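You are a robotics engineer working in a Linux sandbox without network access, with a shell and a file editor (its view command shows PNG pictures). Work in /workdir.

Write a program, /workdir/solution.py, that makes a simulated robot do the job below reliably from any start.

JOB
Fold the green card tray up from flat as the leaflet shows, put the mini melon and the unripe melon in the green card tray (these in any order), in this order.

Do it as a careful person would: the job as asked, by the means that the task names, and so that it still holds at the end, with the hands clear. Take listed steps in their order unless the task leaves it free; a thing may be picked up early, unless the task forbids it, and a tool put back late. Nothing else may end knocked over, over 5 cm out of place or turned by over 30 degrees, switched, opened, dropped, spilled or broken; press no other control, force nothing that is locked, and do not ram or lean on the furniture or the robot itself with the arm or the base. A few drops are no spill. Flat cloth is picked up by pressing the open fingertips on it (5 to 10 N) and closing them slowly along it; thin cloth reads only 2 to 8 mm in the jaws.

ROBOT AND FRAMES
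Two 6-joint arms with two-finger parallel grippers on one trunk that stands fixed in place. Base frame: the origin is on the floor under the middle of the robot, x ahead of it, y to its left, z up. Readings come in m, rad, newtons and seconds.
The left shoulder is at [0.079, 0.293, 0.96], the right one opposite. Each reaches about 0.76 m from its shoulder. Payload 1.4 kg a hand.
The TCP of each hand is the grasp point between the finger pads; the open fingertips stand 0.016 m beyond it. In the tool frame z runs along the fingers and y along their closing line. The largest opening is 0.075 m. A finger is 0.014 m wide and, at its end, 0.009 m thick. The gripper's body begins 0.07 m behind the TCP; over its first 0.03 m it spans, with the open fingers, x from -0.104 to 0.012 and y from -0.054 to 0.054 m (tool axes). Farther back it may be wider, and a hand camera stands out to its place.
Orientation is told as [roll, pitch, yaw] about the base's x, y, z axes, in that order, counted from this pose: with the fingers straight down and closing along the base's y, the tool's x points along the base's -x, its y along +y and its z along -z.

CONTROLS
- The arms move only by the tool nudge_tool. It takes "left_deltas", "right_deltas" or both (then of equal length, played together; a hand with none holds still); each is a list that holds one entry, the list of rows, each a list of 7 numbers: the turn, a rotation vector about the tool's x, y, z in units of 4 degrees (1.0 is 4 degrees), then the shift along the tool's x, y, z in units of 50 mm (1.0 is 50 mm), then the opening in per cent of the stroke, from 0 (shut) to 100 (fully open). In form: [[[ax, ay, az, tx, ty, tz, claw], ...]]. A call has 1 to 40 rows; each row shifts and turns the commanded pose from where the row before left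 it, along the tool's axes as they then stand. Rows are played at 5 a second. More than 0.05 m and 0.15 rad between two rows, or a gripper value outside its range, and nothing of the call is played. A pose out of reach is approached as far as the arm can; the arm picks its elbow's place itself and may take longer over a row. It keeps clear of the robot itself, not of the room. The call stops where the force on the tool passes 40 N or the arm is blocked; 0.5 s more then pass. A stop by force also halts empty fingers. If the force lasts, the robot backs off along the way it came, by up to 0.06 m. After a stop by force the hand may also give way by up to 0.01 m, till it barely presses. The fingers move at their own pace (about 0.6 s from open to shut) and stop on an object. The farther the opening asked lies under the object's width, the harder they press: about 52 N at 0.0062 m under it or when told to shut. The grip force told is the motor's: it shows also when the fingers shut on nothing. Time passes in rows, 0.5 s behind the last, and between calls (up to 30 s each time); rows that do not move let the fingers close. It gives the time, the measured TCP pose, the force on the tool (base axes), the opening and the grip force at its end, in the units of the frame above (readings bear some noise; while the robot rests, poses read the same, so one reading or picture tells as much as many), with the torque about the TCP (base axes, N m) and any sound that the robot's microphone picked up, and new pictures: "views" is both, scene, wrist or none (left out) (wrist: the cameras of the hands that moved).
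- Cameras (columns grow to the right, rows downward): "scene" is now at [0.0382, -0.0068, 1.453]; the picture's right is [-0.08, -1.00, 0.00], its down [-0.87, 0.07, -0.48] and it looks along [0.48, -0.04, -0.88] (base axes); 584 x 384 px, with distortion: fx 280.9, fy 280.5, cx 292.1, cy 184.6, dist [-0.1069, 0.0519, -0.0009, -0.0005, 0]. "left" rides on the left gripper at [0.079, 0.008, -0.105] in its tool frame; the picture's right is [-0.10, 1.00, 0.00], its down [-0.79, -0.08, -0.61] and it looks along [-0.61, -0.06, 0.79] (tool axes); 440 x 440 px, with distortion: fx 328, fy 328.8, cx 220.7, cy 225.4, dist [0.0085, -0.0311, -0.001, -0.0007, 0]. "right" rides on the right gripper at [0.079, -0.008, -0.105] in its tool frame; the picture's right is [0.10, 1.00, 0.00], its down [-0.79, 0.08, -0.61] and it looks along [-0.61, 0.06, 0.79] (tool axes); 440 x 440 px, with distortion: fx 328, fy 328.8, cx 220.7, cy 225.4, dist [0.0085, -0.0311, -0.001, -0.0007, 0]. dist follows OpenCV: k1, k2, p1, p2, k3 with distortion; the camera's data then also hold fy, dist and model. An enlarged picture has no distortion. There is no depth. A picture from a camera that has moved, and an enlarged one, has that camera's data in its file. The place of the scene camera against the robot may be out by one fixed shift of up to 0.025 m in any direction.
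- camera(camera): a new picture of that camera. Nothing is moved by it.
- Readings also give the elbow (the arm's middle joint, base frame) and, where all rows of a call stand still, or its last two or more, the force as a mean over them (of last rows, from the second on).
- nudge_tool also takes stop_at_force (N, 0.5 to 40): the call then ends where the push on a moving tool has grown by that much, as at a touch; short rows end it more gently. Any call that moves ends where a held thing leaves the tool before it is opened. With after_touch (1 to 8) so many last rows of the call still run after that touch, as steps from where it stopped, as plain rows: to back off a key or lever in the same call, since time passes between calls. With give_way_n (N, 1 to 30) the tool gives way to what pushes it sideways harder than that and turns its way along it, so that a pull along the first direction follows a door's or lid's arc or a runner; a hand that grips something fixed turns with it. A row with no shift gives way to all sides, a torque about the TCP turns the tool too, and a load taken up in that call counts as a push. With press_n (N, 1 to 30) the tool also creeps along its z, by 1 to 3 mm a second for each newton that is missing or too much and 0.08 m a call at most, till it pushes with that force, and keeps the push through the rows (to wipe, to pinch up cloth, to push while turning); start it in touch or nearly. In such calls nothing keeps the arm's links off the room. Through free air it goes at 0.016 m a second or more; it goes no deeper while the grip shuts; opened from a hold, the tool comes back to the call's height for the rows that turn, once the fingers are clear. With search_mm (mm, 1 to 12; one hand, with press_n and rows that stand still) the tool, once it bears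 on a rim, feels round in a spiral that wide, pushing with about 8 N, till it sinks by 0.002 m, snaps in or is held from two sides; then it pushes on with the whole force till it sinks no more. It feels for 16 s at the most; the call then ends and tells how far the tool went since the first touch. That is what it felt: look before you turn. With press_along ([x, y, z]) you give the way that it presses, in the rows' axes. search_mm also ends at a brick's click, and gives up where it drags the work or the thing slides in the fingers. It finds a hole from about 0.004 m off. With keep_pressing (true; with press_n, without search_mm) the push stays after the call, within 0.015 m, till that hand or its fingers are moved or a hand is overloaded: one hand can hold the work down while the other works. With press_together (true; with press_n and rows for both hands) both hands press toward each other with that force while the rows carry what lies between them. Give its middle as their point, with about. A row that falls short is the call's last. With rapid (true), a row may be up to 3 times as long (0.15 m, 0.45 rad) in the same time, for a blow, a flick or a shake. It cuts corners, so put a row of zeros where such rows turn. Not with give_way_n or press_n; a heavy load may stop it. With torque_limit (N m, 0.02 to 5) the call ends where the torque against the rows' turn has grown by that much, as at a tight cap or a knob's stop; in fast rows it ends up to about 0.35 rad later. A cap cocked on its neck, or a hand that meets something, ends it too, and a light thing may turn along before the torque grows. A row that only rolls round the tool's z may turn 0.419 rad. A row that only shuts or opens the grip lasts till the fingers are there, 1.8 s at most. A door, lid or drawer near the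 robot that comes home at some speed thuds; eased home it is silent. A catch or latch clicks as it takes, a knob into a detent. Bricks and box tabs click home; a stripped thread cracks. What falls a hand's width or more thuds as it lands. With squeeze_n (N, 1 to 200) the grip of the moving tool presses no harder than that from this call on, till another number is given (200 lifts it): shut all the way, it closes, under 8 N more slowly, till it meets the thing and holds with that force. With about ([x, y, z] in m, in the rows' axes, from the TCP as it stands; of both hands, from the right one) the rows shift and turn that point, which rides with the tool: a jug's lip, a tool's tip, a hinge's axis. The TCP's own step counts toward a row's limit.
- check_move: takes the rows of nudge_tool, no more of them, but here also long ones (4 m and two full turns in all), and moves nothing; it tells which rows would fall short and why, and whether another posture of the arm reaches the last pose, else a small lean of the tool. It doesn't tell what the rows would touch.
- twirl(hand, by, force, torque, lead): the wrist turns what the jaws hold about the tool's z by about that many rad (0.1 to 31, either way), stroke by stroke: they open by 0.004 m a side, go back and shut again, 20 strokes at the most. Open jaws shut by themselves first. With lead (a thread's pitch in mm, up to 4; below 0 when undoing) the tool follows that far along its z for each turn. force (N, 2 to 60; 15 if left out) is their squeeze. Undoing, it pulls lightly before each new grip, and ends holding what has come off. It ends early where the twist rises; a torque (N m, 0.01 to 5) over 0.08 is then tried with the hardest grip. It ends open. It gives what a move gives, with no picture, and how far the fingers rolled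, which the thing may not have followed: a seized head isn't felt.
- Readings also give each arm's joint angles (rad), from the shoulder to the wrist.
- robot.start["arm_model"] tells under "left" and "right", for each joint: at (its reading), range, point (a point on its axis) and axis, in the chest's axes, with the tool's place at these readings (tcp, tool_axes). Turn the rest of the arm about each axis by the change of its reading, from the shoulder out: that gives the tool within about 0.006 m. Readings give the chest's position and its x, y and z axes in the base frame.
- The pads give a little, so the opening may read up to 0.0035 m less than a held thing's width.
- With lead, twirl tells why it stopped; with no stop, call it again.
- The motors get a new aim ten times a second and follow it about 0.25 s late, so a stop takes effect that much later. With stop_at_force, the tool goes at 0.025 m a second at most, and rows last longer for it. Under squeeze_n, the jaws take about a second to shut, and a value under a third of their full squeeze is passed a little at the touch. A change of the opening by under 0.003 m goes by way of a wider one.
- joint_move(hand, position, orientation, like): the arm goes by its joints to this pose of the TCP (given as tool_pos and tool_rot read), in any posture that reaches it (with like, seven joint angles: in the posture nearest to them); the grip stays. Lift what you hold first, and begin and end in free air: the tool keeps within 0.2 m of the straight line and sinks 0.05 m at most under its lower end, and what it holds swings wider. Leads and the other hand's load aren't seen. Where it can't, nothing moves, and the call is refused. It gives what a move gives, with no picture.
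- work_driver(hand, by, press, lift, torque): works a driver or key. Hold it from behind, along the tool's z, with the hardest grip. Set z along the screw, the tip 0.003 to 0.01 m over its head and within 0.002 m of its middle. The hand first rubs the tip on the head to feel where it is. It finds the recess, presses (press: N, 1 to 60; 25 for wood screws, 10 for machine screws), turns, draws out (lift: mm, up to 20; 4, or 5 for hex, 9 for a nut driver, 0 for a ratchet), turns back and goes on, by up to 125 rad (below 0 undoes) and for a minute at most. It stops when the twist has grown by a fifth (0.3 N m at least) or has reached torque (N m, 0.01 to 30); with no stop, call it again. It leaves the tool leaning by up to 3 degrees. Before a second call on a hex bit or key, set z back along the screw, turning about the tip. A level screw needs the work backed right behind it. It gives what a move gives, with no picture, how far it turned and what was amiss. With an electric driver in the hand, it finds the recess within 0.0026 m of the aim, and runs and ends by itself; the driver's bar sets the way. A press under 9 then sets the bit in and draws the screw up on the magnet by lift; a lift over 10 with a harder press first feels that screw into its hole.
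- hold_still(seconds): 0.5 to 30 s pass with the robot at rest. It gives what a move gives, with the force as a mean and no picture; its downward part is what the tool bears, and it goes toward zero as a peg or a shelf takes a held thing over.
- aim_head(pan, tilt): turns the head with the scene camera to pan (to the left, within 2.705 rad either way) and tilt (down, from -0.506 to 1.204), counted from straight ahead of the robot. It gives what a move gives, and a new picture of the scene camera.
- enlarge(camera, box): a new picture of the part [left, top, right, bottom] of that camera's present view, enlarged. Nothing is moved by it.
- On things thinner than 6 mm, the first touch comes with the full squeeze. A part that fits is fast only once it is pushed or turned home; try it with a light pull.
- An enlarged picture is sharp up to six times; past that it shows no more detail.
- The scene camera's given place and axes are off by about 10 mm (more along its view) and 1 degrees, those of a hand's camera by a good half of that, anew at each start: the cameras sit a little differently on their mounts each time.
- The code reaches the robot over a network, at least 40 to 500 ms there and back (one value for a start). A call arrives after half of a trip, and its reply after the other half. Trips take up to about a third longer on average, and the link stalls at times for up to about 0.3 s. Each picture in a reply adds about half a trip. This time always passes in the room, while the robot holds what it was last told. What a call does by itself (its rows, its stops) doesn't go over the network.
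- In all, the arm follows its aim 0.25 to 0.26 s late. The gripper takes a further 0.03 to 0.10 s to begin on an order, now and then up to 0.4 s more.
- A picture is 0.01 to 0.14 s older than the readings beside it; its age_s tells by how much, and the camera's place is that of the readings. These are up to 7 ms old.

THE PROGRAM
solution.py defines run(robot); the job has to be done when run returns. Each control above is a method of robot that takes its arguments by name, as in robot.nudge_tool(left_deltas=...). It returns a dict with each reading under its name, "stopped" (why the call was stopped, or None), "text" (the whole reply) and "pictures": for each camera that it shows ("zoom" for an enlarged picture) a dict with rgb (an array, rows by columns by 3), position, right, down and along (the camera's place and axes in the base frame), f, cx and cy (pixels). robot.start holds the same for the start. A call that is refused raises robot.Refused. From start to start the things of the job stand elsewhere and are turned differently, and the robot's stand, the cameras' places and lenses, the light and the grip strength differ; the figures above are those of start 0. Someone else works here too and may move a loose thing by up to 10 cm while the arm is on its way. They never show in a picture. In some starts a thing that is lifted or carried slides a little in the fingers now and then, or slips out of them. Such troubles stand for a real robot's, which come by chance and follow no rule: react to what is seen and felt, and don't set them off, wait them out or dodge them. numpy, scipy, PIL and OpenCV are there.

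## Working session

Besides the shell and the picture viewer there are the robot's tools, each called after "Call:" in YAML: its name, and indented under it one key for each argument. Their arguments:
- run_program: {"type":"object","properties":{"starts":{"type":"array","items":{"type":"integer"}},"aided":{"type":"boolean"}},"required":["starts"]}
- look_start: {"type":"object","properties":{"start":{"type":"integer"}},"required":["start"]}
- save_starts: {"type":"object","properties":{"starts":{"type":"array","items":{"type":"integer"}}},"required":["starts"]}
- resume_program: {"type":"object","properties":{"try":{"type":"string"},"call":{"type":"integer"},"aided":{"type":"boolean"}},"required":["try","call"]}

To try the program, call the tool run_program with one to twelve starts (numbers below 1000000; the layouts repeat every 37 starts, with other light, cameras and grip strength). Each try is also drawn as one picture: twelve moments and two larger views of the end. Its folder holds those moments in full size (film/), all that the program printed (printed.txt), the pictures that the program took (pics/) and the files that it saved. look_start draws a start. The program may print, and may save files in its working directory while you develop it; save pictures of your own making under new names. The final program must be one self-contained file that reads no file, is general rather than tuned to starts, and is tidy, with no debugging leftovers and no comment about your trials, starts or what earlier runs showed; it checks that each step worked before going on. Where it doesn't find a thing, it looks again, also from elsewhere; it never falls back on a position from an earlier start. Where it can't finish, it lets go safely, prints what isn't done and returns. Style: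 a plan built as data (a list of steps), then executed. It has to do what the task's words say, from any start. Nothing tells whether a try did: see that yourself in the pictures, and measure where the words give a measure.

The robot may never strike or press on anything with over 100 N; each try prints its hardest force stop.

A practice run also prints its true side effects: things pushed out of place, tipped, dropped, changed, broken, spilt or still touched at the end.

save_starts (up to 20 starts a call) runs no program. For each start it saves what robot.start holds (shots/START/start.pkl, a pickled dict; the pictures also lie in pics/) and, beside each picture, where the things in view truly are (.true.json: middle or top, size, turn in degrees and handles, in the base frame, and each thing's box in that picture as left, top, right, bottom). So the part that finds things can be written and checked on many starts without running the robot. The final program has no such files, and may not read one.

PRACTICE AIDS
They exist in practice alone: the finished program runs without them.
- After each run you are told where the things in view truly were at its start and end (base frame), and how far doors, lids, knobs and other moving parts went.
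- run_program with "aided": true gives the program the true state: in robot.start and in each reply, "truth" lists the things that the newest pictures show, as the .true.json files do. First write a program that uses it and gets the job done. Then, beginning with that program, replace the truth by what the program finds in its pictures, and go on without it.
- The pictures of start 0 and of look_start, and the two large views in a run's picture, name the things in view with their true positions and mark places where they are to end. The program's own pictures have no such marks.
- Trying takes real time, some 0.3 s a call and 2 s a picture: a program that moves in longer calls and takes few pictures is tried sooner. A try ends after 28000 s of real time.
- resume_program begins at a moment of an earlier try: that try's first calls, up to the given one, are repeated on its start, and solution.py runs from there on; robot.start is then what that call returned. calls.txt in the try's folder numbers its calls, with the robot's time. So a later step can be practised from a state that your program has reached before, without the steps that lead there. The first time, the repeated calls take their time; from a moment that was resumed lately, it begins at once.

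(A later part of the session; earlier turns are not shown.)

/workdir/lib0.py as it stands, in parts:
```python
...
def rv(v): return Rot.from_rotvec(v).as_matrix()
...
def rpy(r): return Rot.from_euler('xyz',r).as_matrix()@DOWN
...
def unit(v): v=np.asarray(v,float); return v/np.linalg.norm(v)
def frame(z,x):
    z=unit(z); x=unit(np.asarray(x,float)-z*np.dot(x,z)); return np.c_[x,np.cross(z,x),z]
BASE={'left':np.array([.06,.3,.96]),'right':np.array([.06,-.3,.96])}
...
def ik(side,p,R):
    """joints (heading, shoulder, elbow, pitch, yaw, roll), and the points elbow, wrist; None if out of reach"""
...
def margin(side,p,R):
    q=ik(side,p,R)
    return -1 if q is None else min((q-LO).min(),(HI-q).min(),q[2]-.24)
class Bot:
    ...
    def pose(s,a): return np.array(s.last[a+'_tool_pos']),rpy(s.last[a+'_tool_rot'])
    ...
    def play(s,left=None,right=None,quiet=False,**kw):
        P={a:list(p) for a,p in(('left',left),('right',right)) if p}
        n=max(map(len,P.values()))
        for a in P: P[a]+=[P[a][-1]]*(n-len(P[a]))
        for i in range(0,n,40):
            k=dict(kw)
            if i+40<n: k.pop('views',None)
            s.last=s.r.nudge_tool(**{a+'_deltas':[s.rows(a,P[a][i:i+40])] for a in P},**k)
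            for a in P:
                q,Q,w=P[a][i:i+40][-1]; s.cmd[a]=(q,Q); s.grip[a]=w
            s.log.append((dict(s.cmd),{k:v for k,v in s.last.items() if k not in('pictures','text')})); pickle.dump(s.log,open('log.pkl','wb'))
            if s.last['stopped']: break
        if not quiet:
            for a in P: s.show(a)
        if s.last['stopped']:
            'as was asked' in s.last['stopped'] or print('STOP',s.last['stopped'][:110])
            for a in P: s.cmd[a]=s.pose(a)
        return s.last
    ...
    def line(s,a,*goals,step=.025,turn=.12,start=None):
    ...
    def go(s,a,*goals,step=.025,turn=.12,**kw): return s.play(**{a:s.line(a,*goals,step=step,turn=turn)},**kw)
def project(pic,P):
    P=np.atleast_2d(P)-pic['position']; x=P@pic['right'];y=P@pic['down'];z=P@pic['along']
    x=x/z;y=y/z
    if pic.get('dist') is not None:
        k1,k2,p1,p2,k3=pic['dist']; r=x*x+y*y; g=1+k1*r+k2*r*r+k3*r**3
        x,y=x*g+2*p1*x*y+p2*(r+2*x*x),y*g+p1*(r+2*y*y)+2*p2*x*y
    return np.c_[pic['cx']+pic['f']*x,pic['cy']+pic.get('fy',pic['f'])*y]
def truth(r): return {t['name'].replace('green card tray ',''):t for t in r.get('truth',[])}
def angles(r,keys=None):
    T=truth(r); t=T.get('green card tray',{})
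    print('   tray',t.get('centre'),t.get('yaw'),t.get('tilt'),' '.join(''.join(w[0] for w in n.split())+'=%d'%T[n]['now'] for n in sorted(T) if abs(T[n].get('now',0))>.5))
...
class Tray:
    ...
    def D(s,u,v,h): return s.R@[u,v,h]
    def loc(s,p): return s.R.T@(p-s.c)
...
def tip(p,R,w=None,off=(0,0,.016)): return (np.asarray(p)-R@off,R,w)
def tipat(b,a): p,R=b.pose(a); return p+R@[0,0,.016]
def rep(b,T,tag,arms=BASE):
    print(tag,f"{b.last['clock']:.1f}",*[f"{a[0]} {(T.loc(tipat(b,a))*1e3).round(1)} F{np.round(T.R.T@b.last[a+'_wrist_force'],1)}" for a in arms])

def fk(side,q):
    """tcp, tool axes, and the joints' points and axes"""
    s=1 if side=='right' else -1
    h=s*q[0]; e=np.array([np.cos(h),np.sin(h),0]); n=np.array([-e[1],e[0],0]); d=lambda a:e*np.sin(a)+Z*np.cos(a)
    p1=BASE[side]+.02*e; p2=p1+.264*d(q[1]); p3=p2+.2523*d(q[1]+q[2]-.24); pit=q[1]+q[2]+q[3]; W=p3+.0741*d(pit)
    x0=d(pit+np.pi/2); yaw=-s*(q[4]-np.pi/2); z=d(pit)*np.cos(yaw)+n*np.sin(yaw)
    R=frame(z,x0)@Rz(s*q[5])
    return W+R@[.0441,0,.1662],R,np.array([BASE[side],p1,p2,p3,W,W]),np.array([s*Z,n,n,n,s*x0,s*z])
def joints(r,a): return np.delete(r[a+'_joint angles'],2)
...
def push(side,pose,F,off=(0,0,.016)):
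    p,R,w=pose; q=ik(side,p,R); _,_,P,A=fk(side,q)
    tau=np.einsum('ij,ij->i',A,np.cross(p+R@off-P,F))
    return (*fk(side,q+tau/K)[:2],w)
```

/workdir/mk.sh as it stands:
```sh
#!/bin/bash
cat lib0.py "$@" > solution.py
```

```bash
cd /workdir; cat > t.py <<'E'
import sys
exec(open('lib0.py').read())
for run in sys.argv[1:]:
    L=pickle.load(open(f'runs/{run}/log.pkl','rb')); print(run)
    T=Tray([.41,.066],np.radians(-60))
    for cmd,r in L[3:8]:
        a='right'; p,R=cmd[a]; q=ik(a,p,R); qm=joints(r,a); pm,Rm=np.array(r[a+'_tool_pos']),rpy(r[a+'_tool_rot'])
        print(round(r['clock'],1),'cmd',(T.loc(p+R@[0,0,.016])*1e3).round(1),'meas',(T.loc(pm+Rm@[0,0,.016])*1e3).round(1),'dq',((q-qm)*1e3).round(0),'F',np.round(T.R.T@r[a+'_wrist_force'],1),r['stopped'] and r['stopped'][:40],[k for k in r if 'short' in k])
E
python3 t.py 018_start21 020_start21; cat runs/020_start21/calls.txt | cut -c1-250
```

```text
018_start21
10.1 cmd [ -10. -141.   20.] meas [  -9.4 -141.3   19.8] dq [ 0. -3.  3. -6. -2. -4.] F [ 0.4 -3.9  1.4] None []
13.1 cmd [ -10. -141.  -10.] meas [  -9.4 -141.5    1.6] dq [  0.  31.   5. -38.  -2.  -5.] F [ 0.7 -1.1  1.7] stopped in row 12 (right hand): the forc []
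14.9 cmd [-13.  -95.9   8.7] meas [  -8.1 -132.5    3.4] dq [  -2.   -4.  -12. -115.   24.   30.] F [  1.2 -12.    0.1] None []
17.3 cmd [-13.7 -92.   31.9] meas [  -8.3 -129.9   22.8] dq [  -4.  -11.  -14. -111.   18.   28.] F [ 0.1 -6.6 -5. ] None []
18.5 cmd [ -13.7 -162.    41.9] meas [ -16.5 -163.7   41.2] dq [-5. -2.  1.  1.  7.  6.] F [-0.9  3.2 -1.8] None []
020_start21
13.0 cmd [  -0. -141.   20.] meas [   0.2 -141.2   19.4] dq [-2. -1. -1.  2. -3. -5.] F [ 1.1 -3.7  0.8] None []
16.1 cmd [  -0. -141.  -10.] meas [   0.7 -141.7    1.1] dq [ -0.  30.   2. -35.   1.  -2.] F [-0.4 -0.8  1.7] stopped in row 13 (right hand): the forc []
17.9 cmd [ -2.7 -95.7   8.2] meas [   1.9 -132.5    3.3] dq [  -5.   -5.   -4. -127.   15.   25.] F [-0.9 -3.4 -0.7] None []
22.7 cmd [ -0.5 -77.5  53.6] meas [ -3.8 -87.8  40.5] dq [-11.  10. -79.  80.   6.  -1.] F [-0.2  0.5 -1.4] None []
24.2 cmd [  -0.5 -167.5   63.6] meas [  -4.6 -177.2   50.2] dq [-18.  -0. -73.  88.   5. -10.] F [-1.3  2.8 -0.1] None []
1 3.4 s nudge_tool
2 6.1 s nudge_tool
3 8.8 s nudge_tool
4 11.0 s nudge_tool
5 13.0 s nudge_tool
6 16.1 s nudge_tool
7 17.9 s nudge_tool
8 22.7 s nudge_tool
9 24.2 s nudge_tool
10 25.9 s nudge_tool
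11 27.1 s nudge_tool
```

View /workdir/runs/020_start21/film.png

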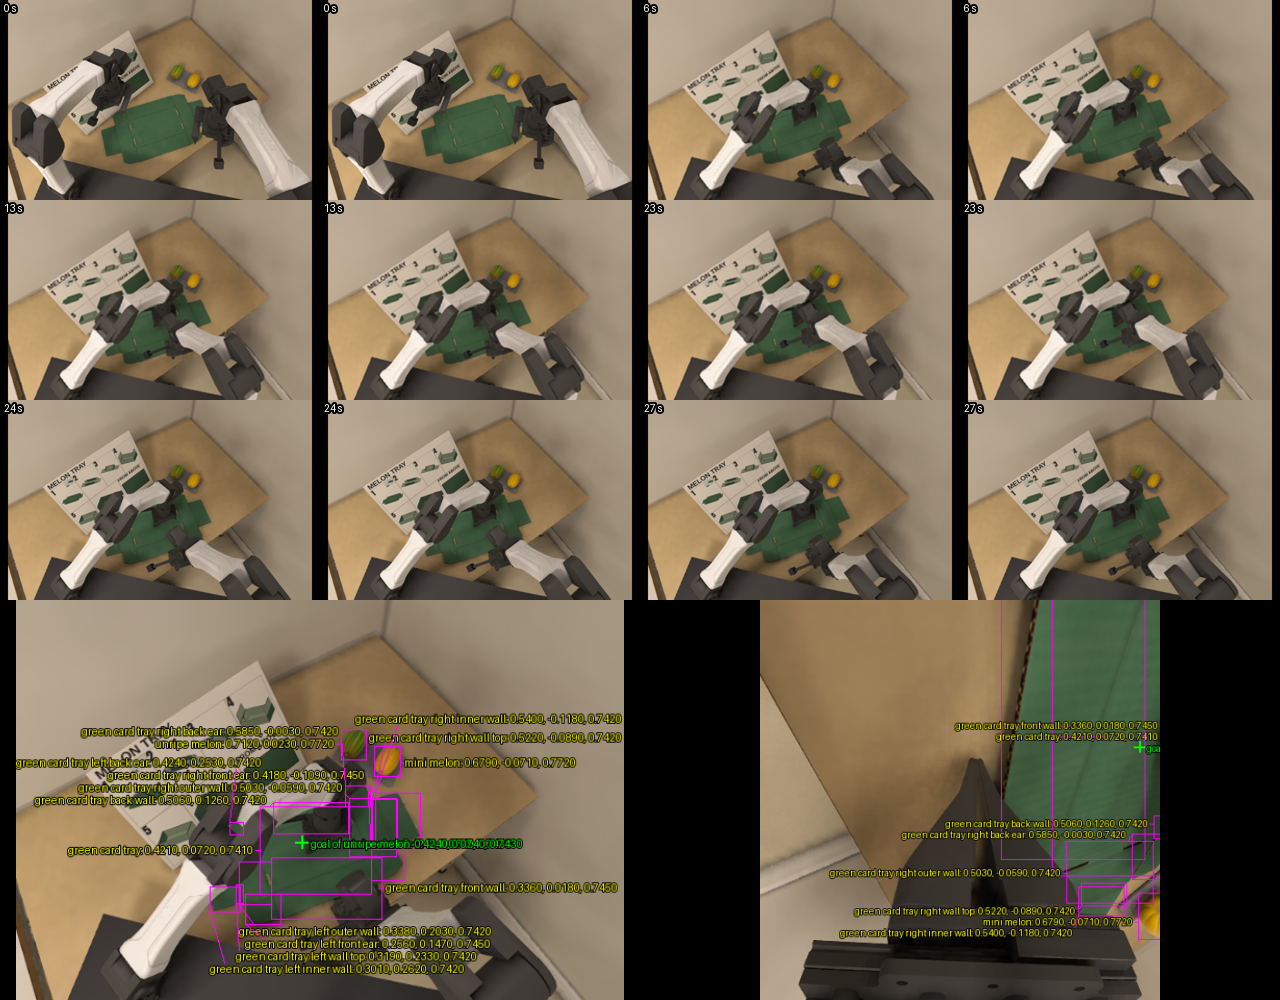

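```bash
cd /workdir; sed -i "s/if k not in('pictures','text')/if k!='pictures'/" lib0.py; cat > e3.py <<'E'
def run(robot):
    b=Bot(robot); T=Tray([.41,.066],np.radians(-60))
    b.grip={'left':0,'right':0}
    RR=frame(T.D(0,-.03,-1),-T.u); U=0
    rows=b.line('right',(b.cmd['right'][0]+T.D(0,.03,0),None,0),step=.002)
    r=robot.check_move(right_deltas=[b.rows('right',rows)]); print({k:v for k,v in r.items() if k!='pictures' and 'tool' not in k and 'joint' not in k})
    r=b.play(right=rows,quiet=True); print(r['text'])
    print([k for k in r])
E
./mk.sh e3.py
```

```text
(no output)
```

Call:
resume_program:
  try: "runs/020_start21"
  call: 8

```text
start 21: the program ran to its end; ended at 26 s after 2 calls; force stops 0; side effects: melon tray is still touched; picture: runs/021_start21/film.png
truly, at the start (base frame, m): green card tray middle [0.41, 0.066, 0.741], turned -60.0 degrees; mini melon middle [0.679, -0.071, 0.772], turned -18.0 degrees; green card tray inside top [0.413, 0.068, 0.743], turned -60.0 degrees; unripe melon middle [0.712, 0.023, 0.772], turned 162.0 degrees; green card tray left outer wall middle [0.331, 0.2, 0.741], turned to 0.0 degrees (shut 90.0, open 0.0); green card tray left wall top middle [0.314, 0.23, 0.741], turned to 0.0 degrees (shut 90.0, open 0.0); green card tray left back ear middle [0.419, 0.246, 0.741], turned to 0.0 degrees (shut 90.0, open 0.0); green card tray left inner wall middle [0.297, 0.259, 0.741], turned to 0.0 degrees (shut 90.0, open 0.0); leaflet middle [0.526, 0.331, 0.873], turned -36.0 degrees; green card tray left front ear middle [0.248, 0.146, 0.741], turned to 0.0 degrees (shut 90.0, open 0.0); green card tray right front ear middle [0.4, -0.115, 0.741], turned to 0.0 degrees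 (shut 90.0, open 0.0); green card tray back wall middle [0.497, 0.116, 0.741], turned to 0.0 degrees (shut 90.0, open 0.0); green card tray front wall middle [0.323, 0.015, 0.741], turned to 0.0 degrees (shut 90.0, open 0.0); green card tray right outer wall middle [0.488, -0.068, 0.741], turned to 0.0 degrees (shut 90.0, open 0.0); green card tray right wall top middle [0.505, -0.098, 0.741], turned to 0.0 degrees (shut 90.0, open 0.0); green card tray right inner wall middle [0.523, -0.128, 0.741], turned to 0.0 degrees (shut 90.0, open 0.0)
truly, at the end (base frame, m): green card tray middle [0.409, 0.066, 0.741], turned -60.0 degrees; mini melon middle [0.679, -0.071, 0.772], turned -18.0 degrees; green card tray inside top [0.413, 0.068, 0.743], turned -60.0 degrees; unripe melon middle [0.712, 0.023, 0.772], turned 162.0 degrees; green card tray front wall middle [0.323, 0.015, 0.745], turned to 5.9 degrees (shut 90.0, open 0.0); green card tray back wall middle [0.496, 0.117, 0.741], turned to 0.0 degrees (shut 90.0, open 0.0); green card tray left outer wall middle [0.331, 0.2, 0.741], turned to 0.0 degrees (shut 90.0, open 0.0); green card tray left front ear middle [0.248, 0.146, 0.745], turned to 0.0 degrees (shut 90.0, open 0.0); green card tray right outer wall middle [0.488, -0.068, 0.741], turned to 0.0 degrees (shut 90.0, open 0.0); green card tray left back ear middle [0.419, 0.246, 0.742], turned to 0.0 degrees (shut 90.0, open 0.0); green card tray right back ear middle [0.571, -0.015, 0.742], turned to 0.0 degrees (shut 90.0, open 0.0); green card tray left wall top middle [0.314, 0.23, 0.742], turned to -0.0 degrees (shut 90.0, open 0.0); green card tray right wall top middle [0.505, -0.098, 0.742], turned to -0.0 degrees (shut 90.0, open 0.0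); green card tray left inner wall middle [0.296, 0.259, 0.742], turned to -0.0 degrees (shut 90.0, open 0.0); green card tray right inner wall middle [0.522, -0.128, 0.742], turned to -0.0 degrees (shut 90.0, open 0.0); leaflet middle [0.526, 0.331, 0.873], turned -36.0 degrees
truly, parts that move: green card tray left outer wall turns from 90 (shut) to 0 (open) degrees: 0 at the start, 0 to 0 on the way, 0 at the end; green card tray left wall top turns from 90 (shut) to 0 (open) degrees: 0 at the start, 0 to 0 on the way, -0 at the end; green card tray left back ear turns from 90 (shut) to 0 (open) degrees: 0 at the start, 0 to 0 on the way, 0 at the end; green card tray left inner wall turns from 90 (shut) to 0 (open) degrees: 0 at the start, 0 to 0 on the way, -0 at the end; green card tray left front ear turns from 90 (shut) to 0 (open) degrees: 0 at the start, 0 to 0 on the way, 0 at the end; green card tray right front ear turns from 90 (shut) to 0 (open) degrees: 0 at the start, 0 to 0 on the way, 0 at the end; green card tray back wall turns from 90 (shut) to 0 (open) degrees: 0 at the start, 0 to 0 on the way, 0 at the end; green card tray front wall turns from 90 (shut) to 0 (open) degrees: 0 at the start, 0 to 5.9 on the way, 5.9 at the end
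{'stopped': None, 'text': 'every row is in reach', 'every row is in reach': ''}
clock: 26.2
left_tool_pos: [0.4016, 0.07, 0.7555]
left_tool_rot: [-0.292, 0.01, -1.04]
left_wrist_force: [4.3, -0.4, 24.9]
left_still pressing with: 25
left_ft_torque: [0.04, -0.23, -0.07]
left_gripper_width: 0.0
left_finger_force: 45.8
left_joint angles: [0.543, 1.079, 0.0, 1.127, 1.087, 1.319, -0.513]
left_elbow: [0.2766, 0.1685, 1.086]
right_tool_pos: [0.3296, 0.0247, 0.7963]
right_tool_rot: [0.096, 0.021, -1.056]
right_wrist_force: [0.2, 0.5, -0.5]
right_ft_torque: [-0.01, 0.05, 0.06]
right_gripper_width: 0.0
right_finger_force: 41.6
right_joint angles: [0.78, 0.627, 0.0, 1.77, 0.648, 1.576, 1.836]
right_elbow: [0.1859, -0.1788, 1.175]
right joints allow a turn about the tool's z of: [0.175, 0.0]
chest position: [-0.0002, -0.0003, 0.9599]
chest axes: [[1.0, 0.0, 0.0003], [0.0, 1.0, 0.0001], [-0.0003, -0.0001, 1.0]]
['stopped', 'text', 'clock', 'left_tool_pos', 'left_tool_rot', 'left_wrist_force', 'left_still pressing with', 'left_ft_torque', 'left_gripper_width', 'left_finger_force', 'left_joint angles', 'left_elbow', 'right_tool_pos', 'right_tool_rot', 'right_wrist_force', 'right_ft_torque', 'right_gripper_width', 'right_finger_force', 'right_joint angles', 'right_elbow', "right joints allow a turn about the tool's z of", 'chest position', 'chest axes', 'pictures']
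```

```bash
cd /workdir
cat > body.py <<'E'
def spheres(side,q,w=0.):
    p,R,P,A=fk(side,q); S=[]
    def cap(a,b,r,n): S.extend([*x,r] for x in np.linspace(a,b,n))
    L=lambda x,y,z:p+R@[x,y,z]
    for s in(-1,1):
        y=s*(w/2+.0045)
        cap(L(0,y,.010),L(0,y,-.012),.007,3); cap(L(-.008,y+s*.004,-.025),L(-.008,y+s*.009,-.06),.014,3); cap(L(-.02,y+s*.003,-.018),L(-.085,y+s*.009,-.06),.012,5)
        cap(L(-.089,s*.039,-.085),L(-.003,s*.039,-.085),.017,5)
    cap(L(-.089,0,-.085),L(-.003,0,-.085),.017,5)
    cap(L(.02,0,-.1),L(.06,0,-.105),.008,4); cap(L(.083,0,-.11),L(.083,0,-.11),.017,1)
    cap(L(-.044,0,-.11),P[4],.036,3); cap(P[4],P[3],.042,3); cap(P[3],P[2],.036,8); cap(P[2],P[1],.045,6)
    return np.array(S)
E
cat > t.py <<'E'
exec(open('lib0.py').read()); exec(open('body.py').read())
import json
out=[]
for i,box in((1,None),(22,None),(21,None),(29,None)):
    s=pickle.load(open(f'shots/{i}/start.pkl','rb')); pic=s['pictures']['scene']; im=cv2.resize(pic['rgb'][:,:,::-1],None,fx=1.6,fy=1.6,interpolation=cv2.INTER_CUBIC)
    im=(255*(im/255.)**.6).astype('uint8')
    for a in BASE:
        S=spheres(a,joints(s,a),s[a+'_gripper_width']); uv=project(pic,S[:,:3]); d=(S[:,:3]-pic['position'])@pic['along']
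        m=np.zeros(im.shape[:2],'uint8')
        for (u,v),r in zip(uv*1.6,S[:,3]*pic['f']/d*1.6): cv2.circle(m,(int(u),int(v)),int(r),1,-1)
        cv2.drawContours(im,cv2.findContours(m,cv2.RETR_LIST,cv2.CHAIN_APPROX_NONE)[0],-1,(0,0,255),1)
    out.append(im)
cv2.imwrite('v/a.png',np.vstack([np.hstack(out[:2]),np.hstack(out[2:])]))
E
python3 t.py
```

```text
(no output)
```

View /workdir/v/a.png

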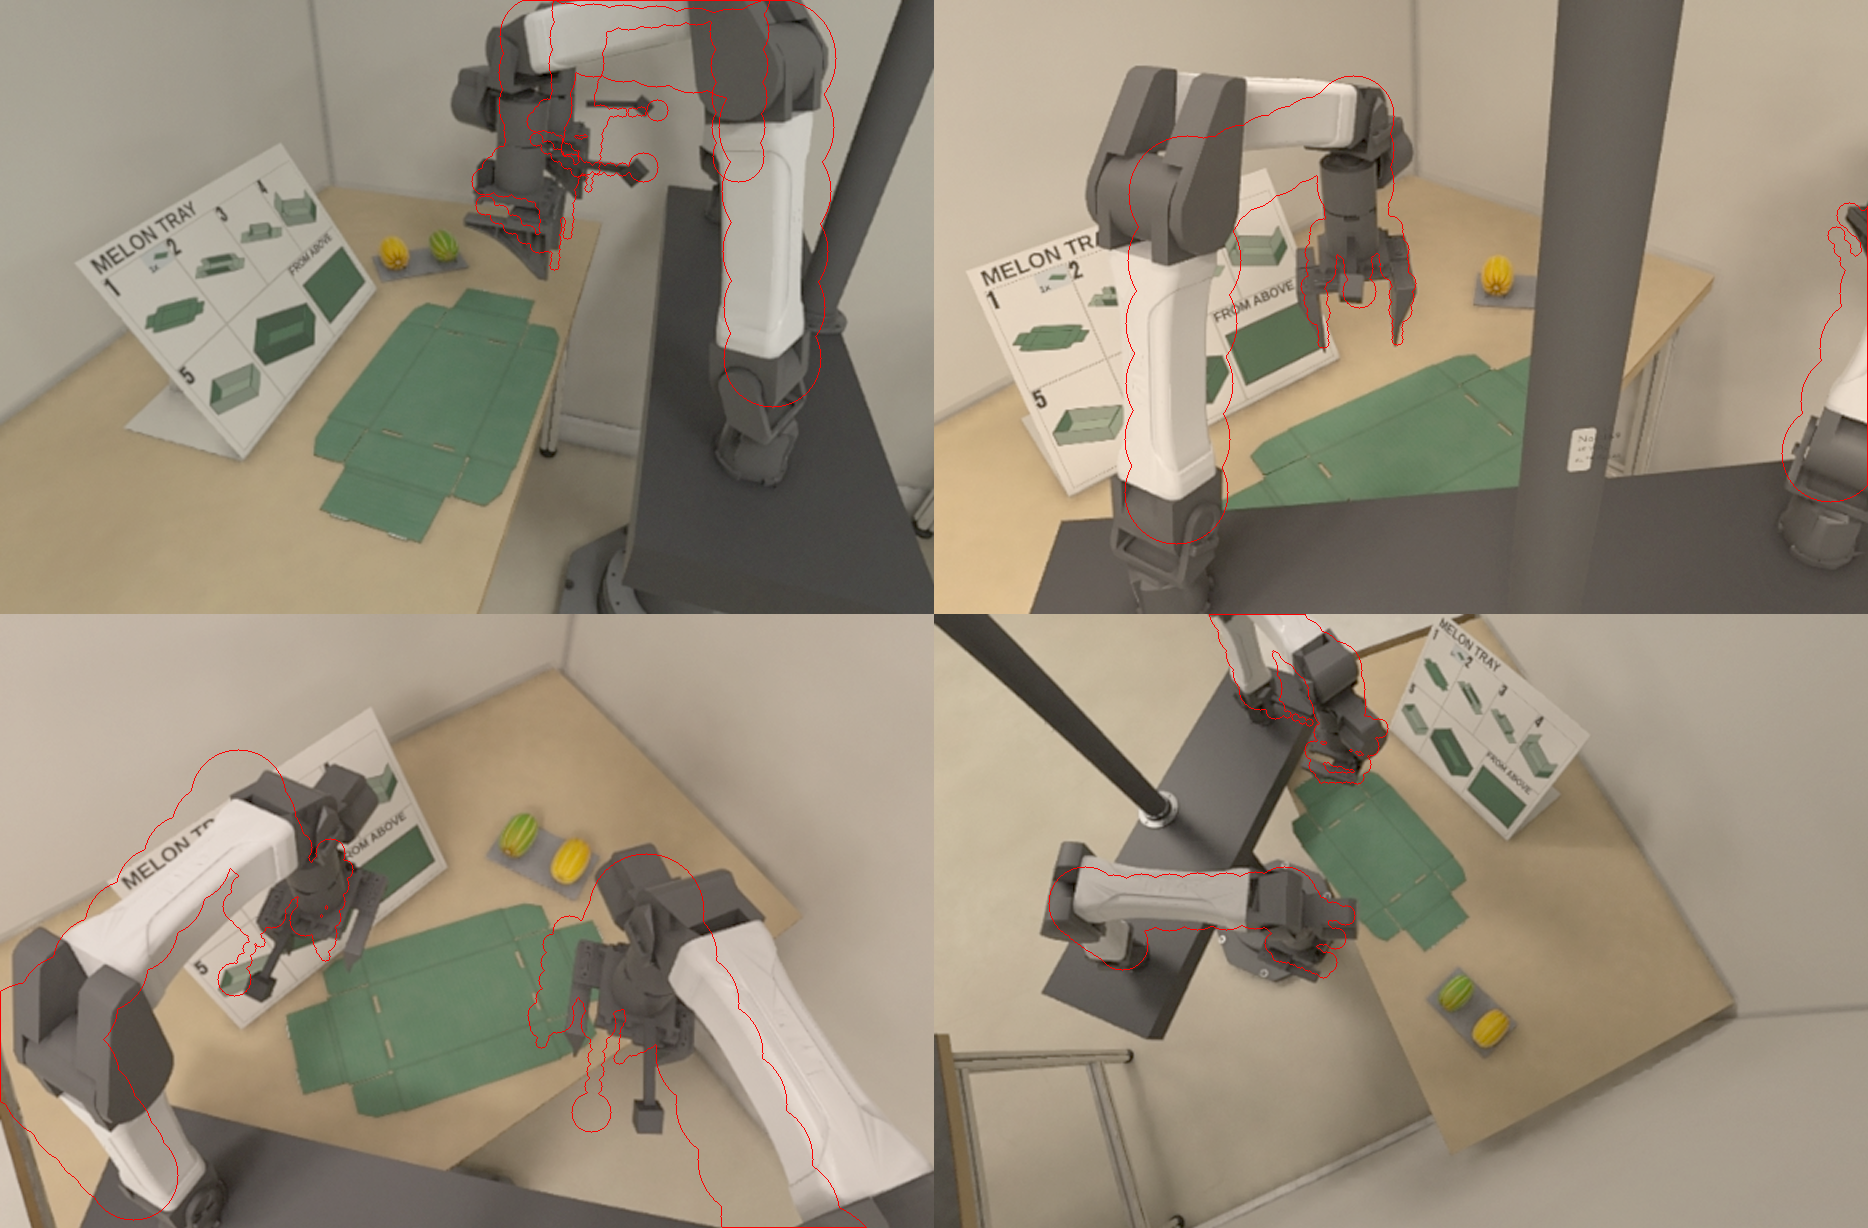

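```bash
cd /workdir; cat >> lib0.py <<'E'
def _hand(w):
    S=[]
    def cap(a,b,r,n): S.extend([*x,r] for x in np.linspace(a,b,n))
    for s in(-1,1):
        y=s*(w/2+.0045)
        cap((0,y,.010),(0,y,-.012),.007,3); cap((-.008,y+s*.004,-.025),(-.008,y+s*.009,-.06),.014,3); cap((-.02,y+s*.003,-.018),(-.09,y+s*.009,-.06),.012,5)
        cap((-.089,s*.039,-.085),(-.003,s*.039,-.085),.017,5)
    cap((-.089,0,-.085),(-.003,0,-.085),.017,5)
    cap((.02,0,-.1),(.06,0,-.105),.008,4); cap((.083,0,-.11),(.083,0,-.11),.02,1); cap((-.044,0,-.11),(-.044,0,-.166),.036,3)
    return np.array(S)
_H={}
def spheres(side,q,w=0.):
    p,R,P,A=fk(side,q); w=round(w,2)
    if w not in _H: _H[w]=_hand(w)
    H=_H[w]; x0=A[4]*(1 if side=='right' else -1); f=unit(P[3]-P[2]); el=P[2]+.06*(f*np.sin(.24)+np.cross(f,A[1])*np.cos(.24))
    cap=lambda a,b,r,n:np.c_[np.linspace(a,b,n),np.full(n,r)]
    return np.vstack([np.c_[p+H[:,:3]@R.T,H[:,3]],cap(P[4],P[4]-x0*.045,.036,2),cap(P[4],P[3],.04,3),cap(P[3],el,.036,8),cap(el,P[2],.045,2),cap(P[2],P[1],.04,7)])
def gap(S1,S2): return (np.linalg.norm(S1[:,None,:3]-S2[None,:,:3],axis=2)-S1[:,3:]-S2[:,3]).min()
def shape(side,pose): return spheres(side,ik(side,pose[0],pose[1]),pose[2] or 0)
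def hold(b,a,T,u,v,R,n=25,w=0):
    b.go(a,tip(T.P(u,v,.02),R,w),quiet=True)
    b.go(a,tip(T.P(u,v,-.01),R,w),step=.002,stop_at_force=6,quiet=True)
    b.play(**{a:[(*b.cmd[a],w)]*8},press_n=n,keep_pressing=True,press_along=list(map(float,R.T@-Z)),quiet=True); rep(b,T,'hold',[a])
    b.cmd[a]=b.pose(a)
E
cat > t.py <<'E'
exec(open('lib0.py').read())
L=pickle.load(open('runs/020_start21/log.pkl','rb'))
for c,r in L[4:8]: print(round(gap(spheres('left',joints(r,'left')),spheres('right',joints(r,'right'))),4))
T=Tray([.41,.066],np.radians(-60))
import itertools
res=[]
for hu,hv,lean,az,rl,U,rr in itertools.product((-.07,),(-.02,),(.2,.35),np.arange(0,6.28,.785),np.arange(0,6.28,.785),(.05,),(0,np.pi/2,np.pi,-np.pi/2)):
    RL=frame(T.D(lean*np.cos(az),lean*np.sin(az),-1),T.D(np.cos(rl),np.sin(rl),0)); H=tip(T.P(hu,hv,0),RL,0)
    if margin('left',*H[:2])<.15: continue
    RR=frame(-Z,T.D(np.cos(rr),np.sin(rr),0)); path=[tip(T.P(U,v,h),RR,0) for v,h in((-.135,0),(-.10,.045),(-.04,.045))]
    if min(margin('right',*p[:2]) for p in path)<.1: continue
    res.append((min(gap(shape('left',H),shape('right',p)) for p in path),lean,np.degrees(az),np.degrees(rl),np.degrees(rr)))
for rr in set(r[-1] for r in res):
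  for r in sorted([r for r in res if r[-1]==rr])[::-1][:3]: print(np.round(r,3))
E
python3 t.py
```

```text
0.0496
0.0397
0.0215
0.1053
[  0.011   0.35  314.84  269.863   0.   ]
[  0.002   0.35    0.    269.863   0.   ]
[  0.      0.2   314.84  269.863   0.   ]
[  0.044   0.35  314.84  269.863 180.   ]
[  0.038   0.35    0.    269.863 180.   ]
[  0.036   0.35  314.84  224.886 180.   ]
[  0.049   0.35    0.    269.863 -90.   ]
[  0.045   0.35  314.84  269.863 -90.   ]
[  0.035   0.2     0.    269.863 -90.   ]
```

```bash
cd /workdir; cat > e2.py <<'E'
def run(robot):
    b=Bot(robot); T=Tray([.41,.066],np.radians(-60))
    RL=frame(T.D(.35,0,-1),T.D(0,-1,0))
    b.grip={'left':0,'right':0}
    hold(b,'left',T,-.07,-.02,RL)
    RR=frame(T.D(0,-.03,-1),-T.u); U=0.07
    b.go('right',tip(T.P(U,-.141,.02),RR,0),quiet=True)
    b.go('right',tip(T.P(U,-.141,-.01),RR,0),step=.002,stop_at_force=6,quiet=True); rep(b,T,'touch',['right'])
    h=T.loc(tipat(b,'right'))[2]
    b.play(right=[push('right',tip(T.P(U,-.141+.007*s,h),RR,0),T.D(0,9*s,-2)) for s in np.linspace(0,1,6)],quiet=True); rep(b,T,'edge',['right'])
    v=T.loc(tipat(b,'right'))[1]
    path=[]
    for a in np.radians(np.arange(0,56,2.5)):
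        path.append(push('right',tip(T.P(U,v+.064*(1-np.cos(a)),h+.064*np.sin(a)),RR,0),rv(-T.u*a)@T.D(0,8,4)))
    b.play(right=path,quiet=True,views='wrist'); rep(b,T,55); angles(b.last)
    b.go('right',(b.cmd['right'][0]+T.D(0,-.09,.01),None,0),quiet=True,views='wrist'); angles(b.last)
    def P(a):
        if a<np.pi/2: return T.P(U,v+.064*(1-np.cos(a)),h+max(.003,.064*np.sin(a)-.016))
        return T.P(U,v+.064-.048/np.tan(a),h+.048)
    for hi in (70,90,110,125):
        lo=np.radians(truth(b.last)['front wall']['now'])
        b.go('right',tip(P(lo)-T.v*.02,RR,0),tip(P(lo),RR,0),quiet=True)
        b.play(right=[push('right',tip(P(a),RR,0),rv(-T.u*a)@T.D(0,np.interp(a,[.6,1.2],[8,0]),4)) for a in np.linspace(lo,np.radians(hi),14)],quiet=True,views='wrist'); rep(b,T,hi,['right']); angles(b.last)
        b.go('right',(b.cmd['right'][0]+T.D(0,-.06,0),None,0),quiet=True,views='wrist'); angles(b.last)
    robot.hold_still(seconds=20); angles(robot.camera(camera='right'))
E
./mk.sh e2.py
```

```text
(no output)
```

Call:
resume_program:
  try: "runs/006_start21"
  call: 1
  aided: true

```text
start 21: the program ran to its end; ended at 68 s after 22 calls; force stops 0; side effects: melon tray is still touched; picture: runs/022_start21/film.png
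truly, at the start (base frame, m): green card tray middle [0.41, 0.066, 0.741], turned -60.0 degrees; mini melon middle [0.679, -0.071, 0.772], turned -18.0 degrees; green card tray inside top [0.413, 0.068, 0.743], turned -60.0 degrees; unripe melon middle [0.712, 0.023, 0.772], turned 162.0 degrees; green card tray left outer wall middle [0.331, 0.2, 0.741], turned to 0.0 degrees (shut 90.0, open 0.0); green card tray left wall top middle [0.314, 0.23, 0.741], turned to 0.0 degrees (shut 90.0, open 0.0); green card tray left back ear middle [0.419, 0.246, 0.741], turned to 0.0 degrees (shut 90.0, open 0.0); green card tray left inner wall middle [0.297, 0.259, 0.741], turned to 0.0 degrees (shut 90.0, open 0.0); leaflet middle [0.526, 0.331, 0.873], turned -36.0 degrees; green card tray left front ear middle [0.248, 0.146, 0.741], turned to 0.0 degrees (shut 90.0, open 0.0); green card tray right front ear middle [0.4, -0.115, 0.741], turned to 0.0 degrees (shut 90.0, open 0.0); green card tray back wall middle [0.497, 0.116, 0.741], turned to 0.0 degrees (shut 90.0, open 0.0); green card tray front wall middle [0.323, 0.015, 0.741], turned to 0.0 degrees (shut 90.0, open 0.0); green card tray right outer wall middle [0.488, -0.068, 0.741], turned to 0.0 degrees (shut 90.0, open 0.0); green card tray right wall top middle [0.505, -0.098, 0.741], turned to 0.0 degrees (shut 90.0, open 0.0); green card tray right inner wall middle [0.523, -0.128, 0.741], turned to 0.0 degrees (shut 90.0, open 0.0)
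truly, at the end (base frame, m): green card tray middle [0.424, 0.066, 0.741], turned -53.0 degrees; mini melon middle [0.679, -0.071, 0.772], turned -18.0 degrees; green card tray inside top [0.427, 0.069, 0.743], turned -53.0 degrees; unripe melon middle [0.712, 0.023, 0.772], turned 162.0 degrees; green card tray left outer wall middle [0.332, 0.191, 0.742], turned to 0.1 degrees (shut 90.0, open 0.0); green card tray front wall middle [0.343, 0.006, 0.741], turned to 0.0 degrees (shut 90.0, open 0.0); green card tray right front ear middle [0.434, -0.114, 0.742], turned to 0.0 degrees (shut 90.0, open 0.0); green card tray left front ear middle [0.254, 0.129, 0.742], turned to 0.0 degrees (shut 90.0, open 0.0); green card tray left wall top middle [0.311, 0.219, 0.742], turned to -0.0 degrees (shut 90.0, open 0.0); green card tray left back ear middle [0.414, 0.247, 0.742], turned to 0.0 degrees (shut 90.0, open 0.0); green card tray back wall middle [0.505, 0.126, 0.742], turned to 0.0 degrees (shut 90.0, open 0.0); green card tray left inner wall middle [0.291, 0.246, 0.742], turned to -0.0 degrees (shut 90.0, open 0.0); green card tray right outer wall middle [0.516, -0.058, 0.742], turned to 0.0 degrees (shut 90.0, open 0.0); green card tray right wall top middle [0.537, -0.086, 0.742], turned to -0.0 degrees (shut 90.0, open 0.0); green card tray right inner wall middle [0.558, -0.114, 0.742], turned to -0.0 degrees (shut 90.0, open 0.0); green card tray right back ear middle [0.594, 0.004, 0.742], turned to -0.0 degrees (shut 90.0, open 0.0)
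truly, parts that move: green card tray left outer wall turns from 90 (shut) to 0 (open) degrees: 0 at the start, 0 to 0.1 on the way, 0.1 at the end; green card tray left wall top turns from 90 (shut) to 0 (open) degrees: 0 at the start, 0 to 0 on the way, -0 at the end; green card tray left back ear turns from 90 (shut) to 0 (open) degrees: 0 at the start, 0 to 0 on the way, 0 at the end; green card tray left inner wall turns from 90 (shut) to 0 (open) degrees: 0 at the start, 0 to 0 on the way, -0 at the end; green card tray left front ear turns from 90 (shut) to 0 (open) degrees: 0 at the start, 0 to 0 on the way, 0 at the end; green card tray right front ear turns from 90 (shut) to 0 (open) degrees: 0 at the start, 0 to 0 on the way, 0 at the end; green card tray back wall turns from 90 (shut) to 0 (open) degrees: 0 at the start, 0 to 0 on the way, 0 at the end; green card tray front wall turns from 90 (shut) to 0 (open) degrees: 0 at the start, 0 to 0.9 on the way, 0 at the end
hold 9.4 l [-71.1 -21.2   7.4] F[-8.9  2.5 25.4]
touch 14.4 r [  69.9 -141.6   -0.2] F[-0.1 -0.4  2.5]
edge 16.2 r [  75.1 -127.8    2.1] F[ 1.3 -9.8  1. ]
55 21.5 l [-66.8 -18.4   7.3] F[-7.5  3.8 26.1] r [ 70.  -68.4  54.9] F[ 1.4 -4.3  0.4]
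   tray [0.418, 0.067, 0.741] -56.0 0 
   tray [0.418, 0.066, 0.741] -56.0 0 
70 27.8 r [ 69.1 -67.6  47.5] F[-0.2 -4.2  0.6]
   tray [0.418, 0.066, 0.741] -56.0 0 
   tray [0.418, 0.066, 0.741] -56.0 0 
90 33.7 r [ 69.7 -45.8  50.4] F[ 0.3 -3.7  0.5]
   tray [0.424, 0.067, 0.741] -54.0 0 
   tray [0.424, 0.067, 0.741] -54.0 0 
110 39.7 r [ 70.4 -29.8  48.7] F[-0.2 -4.5  0.4]
   tray [0.424, 0.067, 0.741] -54.0 0 
   tray [0.424, 0.067, 0.741] -54.0 0 
125 45.7 r [ 70.2 -17.2  47.9] F[ 0.4 -6.1  0.7]
   tray [0.424, 0.067, 0.741] -53.0 0 
   tray [0.424, 0.067, 0.741] -53.0 0 
   tray [0.424, 0.066, 0.741] -53.0 0
```

```bash
cd /workdir
cat > t.py <<'E'
exec(open('lib0.py').read())
T=Tray([.41,.066],np.radians(-60))
import itertools
res=[]
for hu,hv,lean,rl,rr in itertools.product((-.03,),(.015,),(.25,),np.arange(0,6.28,.3927),(0,np.pi/2,np.pi,-np.pi/2)):
    RL=frame(T.D(.1,-lean,-1),T.D(np.cos(rl),np.sin(rl),0)); H=tip(T.P(hu,hv,0),RL,0)
    if margin('left',*H[:2])<.15: continue
    RR=frame(-Z,T.D(np.cos(rr),np.sin(rr),0)); path=[tip(T.P(U,v,h),RR,0) for U,v,h in((0,-.135,0),(0,-.09,.05),(.09,-.035,.045))]
    if min(margin('right',*p[:2]) for p in path)<.1: continue
    res.append((*[gap(shape('left',H),shape('right',p)) for p in path],lean,np.degrees(rl),np.degrees(rr)))
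for rr in set(r[-1] for r in res):
  for r in sorted([r for r in res if r[-1]==rr],key=lambda r:-min(r[:3]))[:3]: print(np.round(r,3))
E
python3 t.py
```

```text
[  0.049   0.01    0.008   0.25  225.001   0.   ]
[  0.068   0.037   0.005   0.25  202.5     0.   ]
[  0.025  -0.009   0.014   0.25  247.501   0.   ]
[  0.078   0.046   0.046   0.25  225.001 180.   ]
[  0.067   0.033   0.05    0.25  247.501 180.   ]
[  0.071   0.042   0.029   0.25  202.5   180.   ]
[  0.017   0.003   0.029   0.25  247.501 -90.   ]
[  0.028  -0.005   0.01    0.25  225.001 -90.   ]
[  0.021  -0.008  -0.008   0.25  202.5   -90.   ]
```

```bash
cd /workdir; python3 - <<'E'
s=open('e2.py').read()
s=s.replace("frame(T.D(.35,0,-1),T.D(0,-1,0))","frame(T.D(.1,-.25,-1),T.D(-1,-1,0))").replace("-.07,-.02,RL)","-.03,.015,RL,30)").replace("U=0.07","U=0.0")
s=s.replace("    def P(a):","    U=.085\n    def P(a):")
s=s.replace("    for hi in","    if truth(b.last)['front wall']['now']<15: return\n    for hi in")
open('e2.py','w').write(s)
E
./mk.sh e2.py
```

```text
(no output)
```

Call:
resume_program:
  try: "runs/006_start21"
  call: 1
  aided: true

```text
start 21: the program ran to its end; ended at 23 s after 8 calls; force stops 0; side effects: melon tray is still touched; picture: runs/023_start21/film.png
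truly, at the start (base frame, m): green card tray middle [0.41, 0.066, 0.741], turned -60.0 degrees; mini melon middle [0.679, -0.071, 0.772], turned -18.0 degrees; green card tray inside top [0.413, 0.068, 0.743], turned -60.0 degrees; unripe melon middle [0.712, 0.023, 0.772], turned 162.0 degrees; green card tray left outer wall middle [0.331, 0.2, 0.741], turned to 0.0 degrees (shut 90.0, open 0.0); green card tray left wall top middle [0.314, 0.23, 0.741], turned to 0.0 degrees (shut 90.0, open 0.0); green card tray left back ear middle [0.419, 0.246, 0.741], turned to 0.0 degrees (shut 90.0, open 0.0); green card tray left inner wall middle [0.297, 0.259, 0.741], turned to 0.0 degrees (shut 90.0, open 0.0); leaflet middle [0.526, 0.331, 0.873], turned -36.0 degrees; green card tray left front ear middle [0.248, 0.146, 0.741], turned to 0.0 degrees (shut 90.0, open 0.0); green card tray right front ear middle [0.4, -0.115, 0.741], turned to 0.0 degrees (shut 90.0, open 0.0); green card tray back wall middle [0.497, 0.116, 0.741], turned to 0.0 degrees (shut 90.0, open 0.0); green card tray front wall middle [0.323, 0.015, 0.741], turned to 0.0 degrees (shut 90.0, open 0.0); green card tray right outer wall middle [0.488, -0.068, 0.741], turned to 0.0 degrees (shut 90.0, open 0.0); green card tray right wall top middle [0.505, -0.098, 0.741], turned to 0.0 degrees (shut 90.0, open 0.0); green card tray right inner wall middle [0.523, -0.128, 0.741], turned to 0.0 degrees (shut 90.0, open 0.0)
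truly, at the end (base frame, m): green card tray middle [0.409, 0.066, 0.741], turned -60.0 degrees; mini melon middle [0.679, -0.071, 0.772], turned -18.0 degrees; green card tray inside top [0.413, 0.068, 0.743], turned -60.0 degrees; unripe melon middle [0.712, 0.023, 0.772], turned 162.0 degrees; green card tray back wall middle [0.496, 0.116, 0.741], turned to 0.0 degrees (shut 90.0, open 0.0); green card tray front wall middle [0.323, 0.015, 0.744], turned to 4.7 degrees (shut 90.0, open 0.0); green card tray left outer wall middle [0.331, 0.199, 0.741], turned to 0.0 degrees (shut 90.0, open 0.0); green card tray left back ear middle [0.419, 0.246, 0.742], turned to 0.0 degrees (shut 90.0, open 0.0); green card tray left wall top middle [0.314, 0.23, 0.742], turned to -0.0 degrees (shut 90.0, open 0.0); green card tray left front ear middle [0.248, 0.146, 0.744], turned to 0.0 degrees (shut 90.0, open 0.0); green card tray right front ear middle [0.4, -0.115, 0.744], turned to 0.0 degrees (shut 90.0, open 0.0); green card tray right outer wall middle [0.488, -0.068, 0.741], turned to 0.0 degrees (shut 90.0, open 0.0); green card tray left inner wall middle [0.296, 0.259, 0.742], turned to -0.0 degrees (shut 90.0, open 0.0); green card tray right back ear middle [0.571, -0.015, 0.742], turned to 0.0 degrees (shut 90.0, open 0.0); green card tray right wall top middle [0.505, -0.098, 0.742], turned to -0.0 degrees (shut 90.0, open 0.0); leaflet middle [0.526, 0.331, 0.873], turned -36.0 degrees
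truly, parts that move: green card tray left outer wall turns from 90 (shut) to 0 (open) degrees: 0 at the start, 0 to 0 on the way, 0 at the end; green card tray left wall top turns from 90 (shut) to 0 (open) degrees: 0 at the start, 0 to 0 on the way, -0 at the end; green card tray left back ear turns from 90 (shut) to 0 (open) degrees: 0 at the start, 0 to 0 on the way, 0 at the end; green card tray left inner wall turns from 90 (shut) to 0 (open) degrees: 0 at the start, 0 to 0 on the way, -0 at the end; green card tray left front ear turns from 90 (shut) to 0 (open) degrees: 0 at the start, 0 to 0 on the way, 0 at the end; green card tray right front ear turns from 90 (shut) to 0 (open) degrees: 0 at the start, 0 to 0 on the way, 0 at the end; green card tray back wall turns from 90 (shut) to 0 (open) degrees: 0 at the start, 0 to 0 on the way, 0 at the end; green card tray front wall turns from 90 (shut) to 0 (open) degrees: 0 at the start, 0 to 4.7 on the way, 4.7 at the end
hold 9.7 l [-31.9  12.5   1.2] F[-1.   4.  28.2]
touch 14.4 r [   1.  -141.6    1.1] F[-0.4  1.7  2.5]
edge 16.2 r [   2.3 -132.5    2.4] F[ 0.8 -9.7  0.8]
55 21.4 l [-31.9  12.4   1.4] F[-0.1  5.1 28.7] r [ -1.5 -74.   56.4] F[ 0.9 -4.3  1.1]
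   tray [0.409, 0.066, 0.741] -60.0 0 fw=4
   tray [0.409, 0.066, 0.741] -60.0 0 fw=4
```

```bash
cd /workdir; cat runs/023_start21/calls.txt | tr '\n' ';'; cat > e3.py <<'E'
def run(robot):
    b=Bot(robot); T=Tray([.41,.066],np.radians(-60))
    b.grip={'left':0,'right':0}
    RR=frame(T.D(0,-.03,-1),-T.u); U=0.0
    h=T.loc(tipat(b,'right'))[2]
    b.play(right=[push('right',tip(T.P(U,-.141+.007*s,h),RR,0),T.D(0,9*s,-2)) for s in np.linspace(0,1,6)],quiet=True); rep(b,T,'edge',['right'])
    v=T.loc(tipat(b,'right'))[1]
    for k in range(9):
        path=[push('right',tip(T.P(U,v+.064*(1-np.cos(a)),h+.064*np.sin(a)),RR,0),rv(-T.u*a)@T.D(0,8,4)) for a in np.radians([5*k+2.5,5*k+5])]
        b.play(right=path,quiet=True,views='wrist'); rep(b,T,5*k+5,['right']); t=truth(b.last)
        print('      ',t['front wall']['now'],t['green card tray']['tilt'],(T.loc(np.array(t['front wall']['centre']))*1e3).round(0),((ik('right',*b.cmd['right'])-joints(b.last,'right'))*1e3).round(0))
        robot.enlarge(camera='right',box=[197,134,277,214])
E
./mk.sh e3.py
```

```text
1 3.4 s nudge_tool;2 4.9 s nudge_tool;3 7.5 s nudge_tool;4 9.7 s nudge_tool;5 11.3 s nudge_tool;6 14.4 s nudge_tool;7 16.2 s nudge_tool;8 21.4 s nudge_tool;9 22.8 s nudge_tool;
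```

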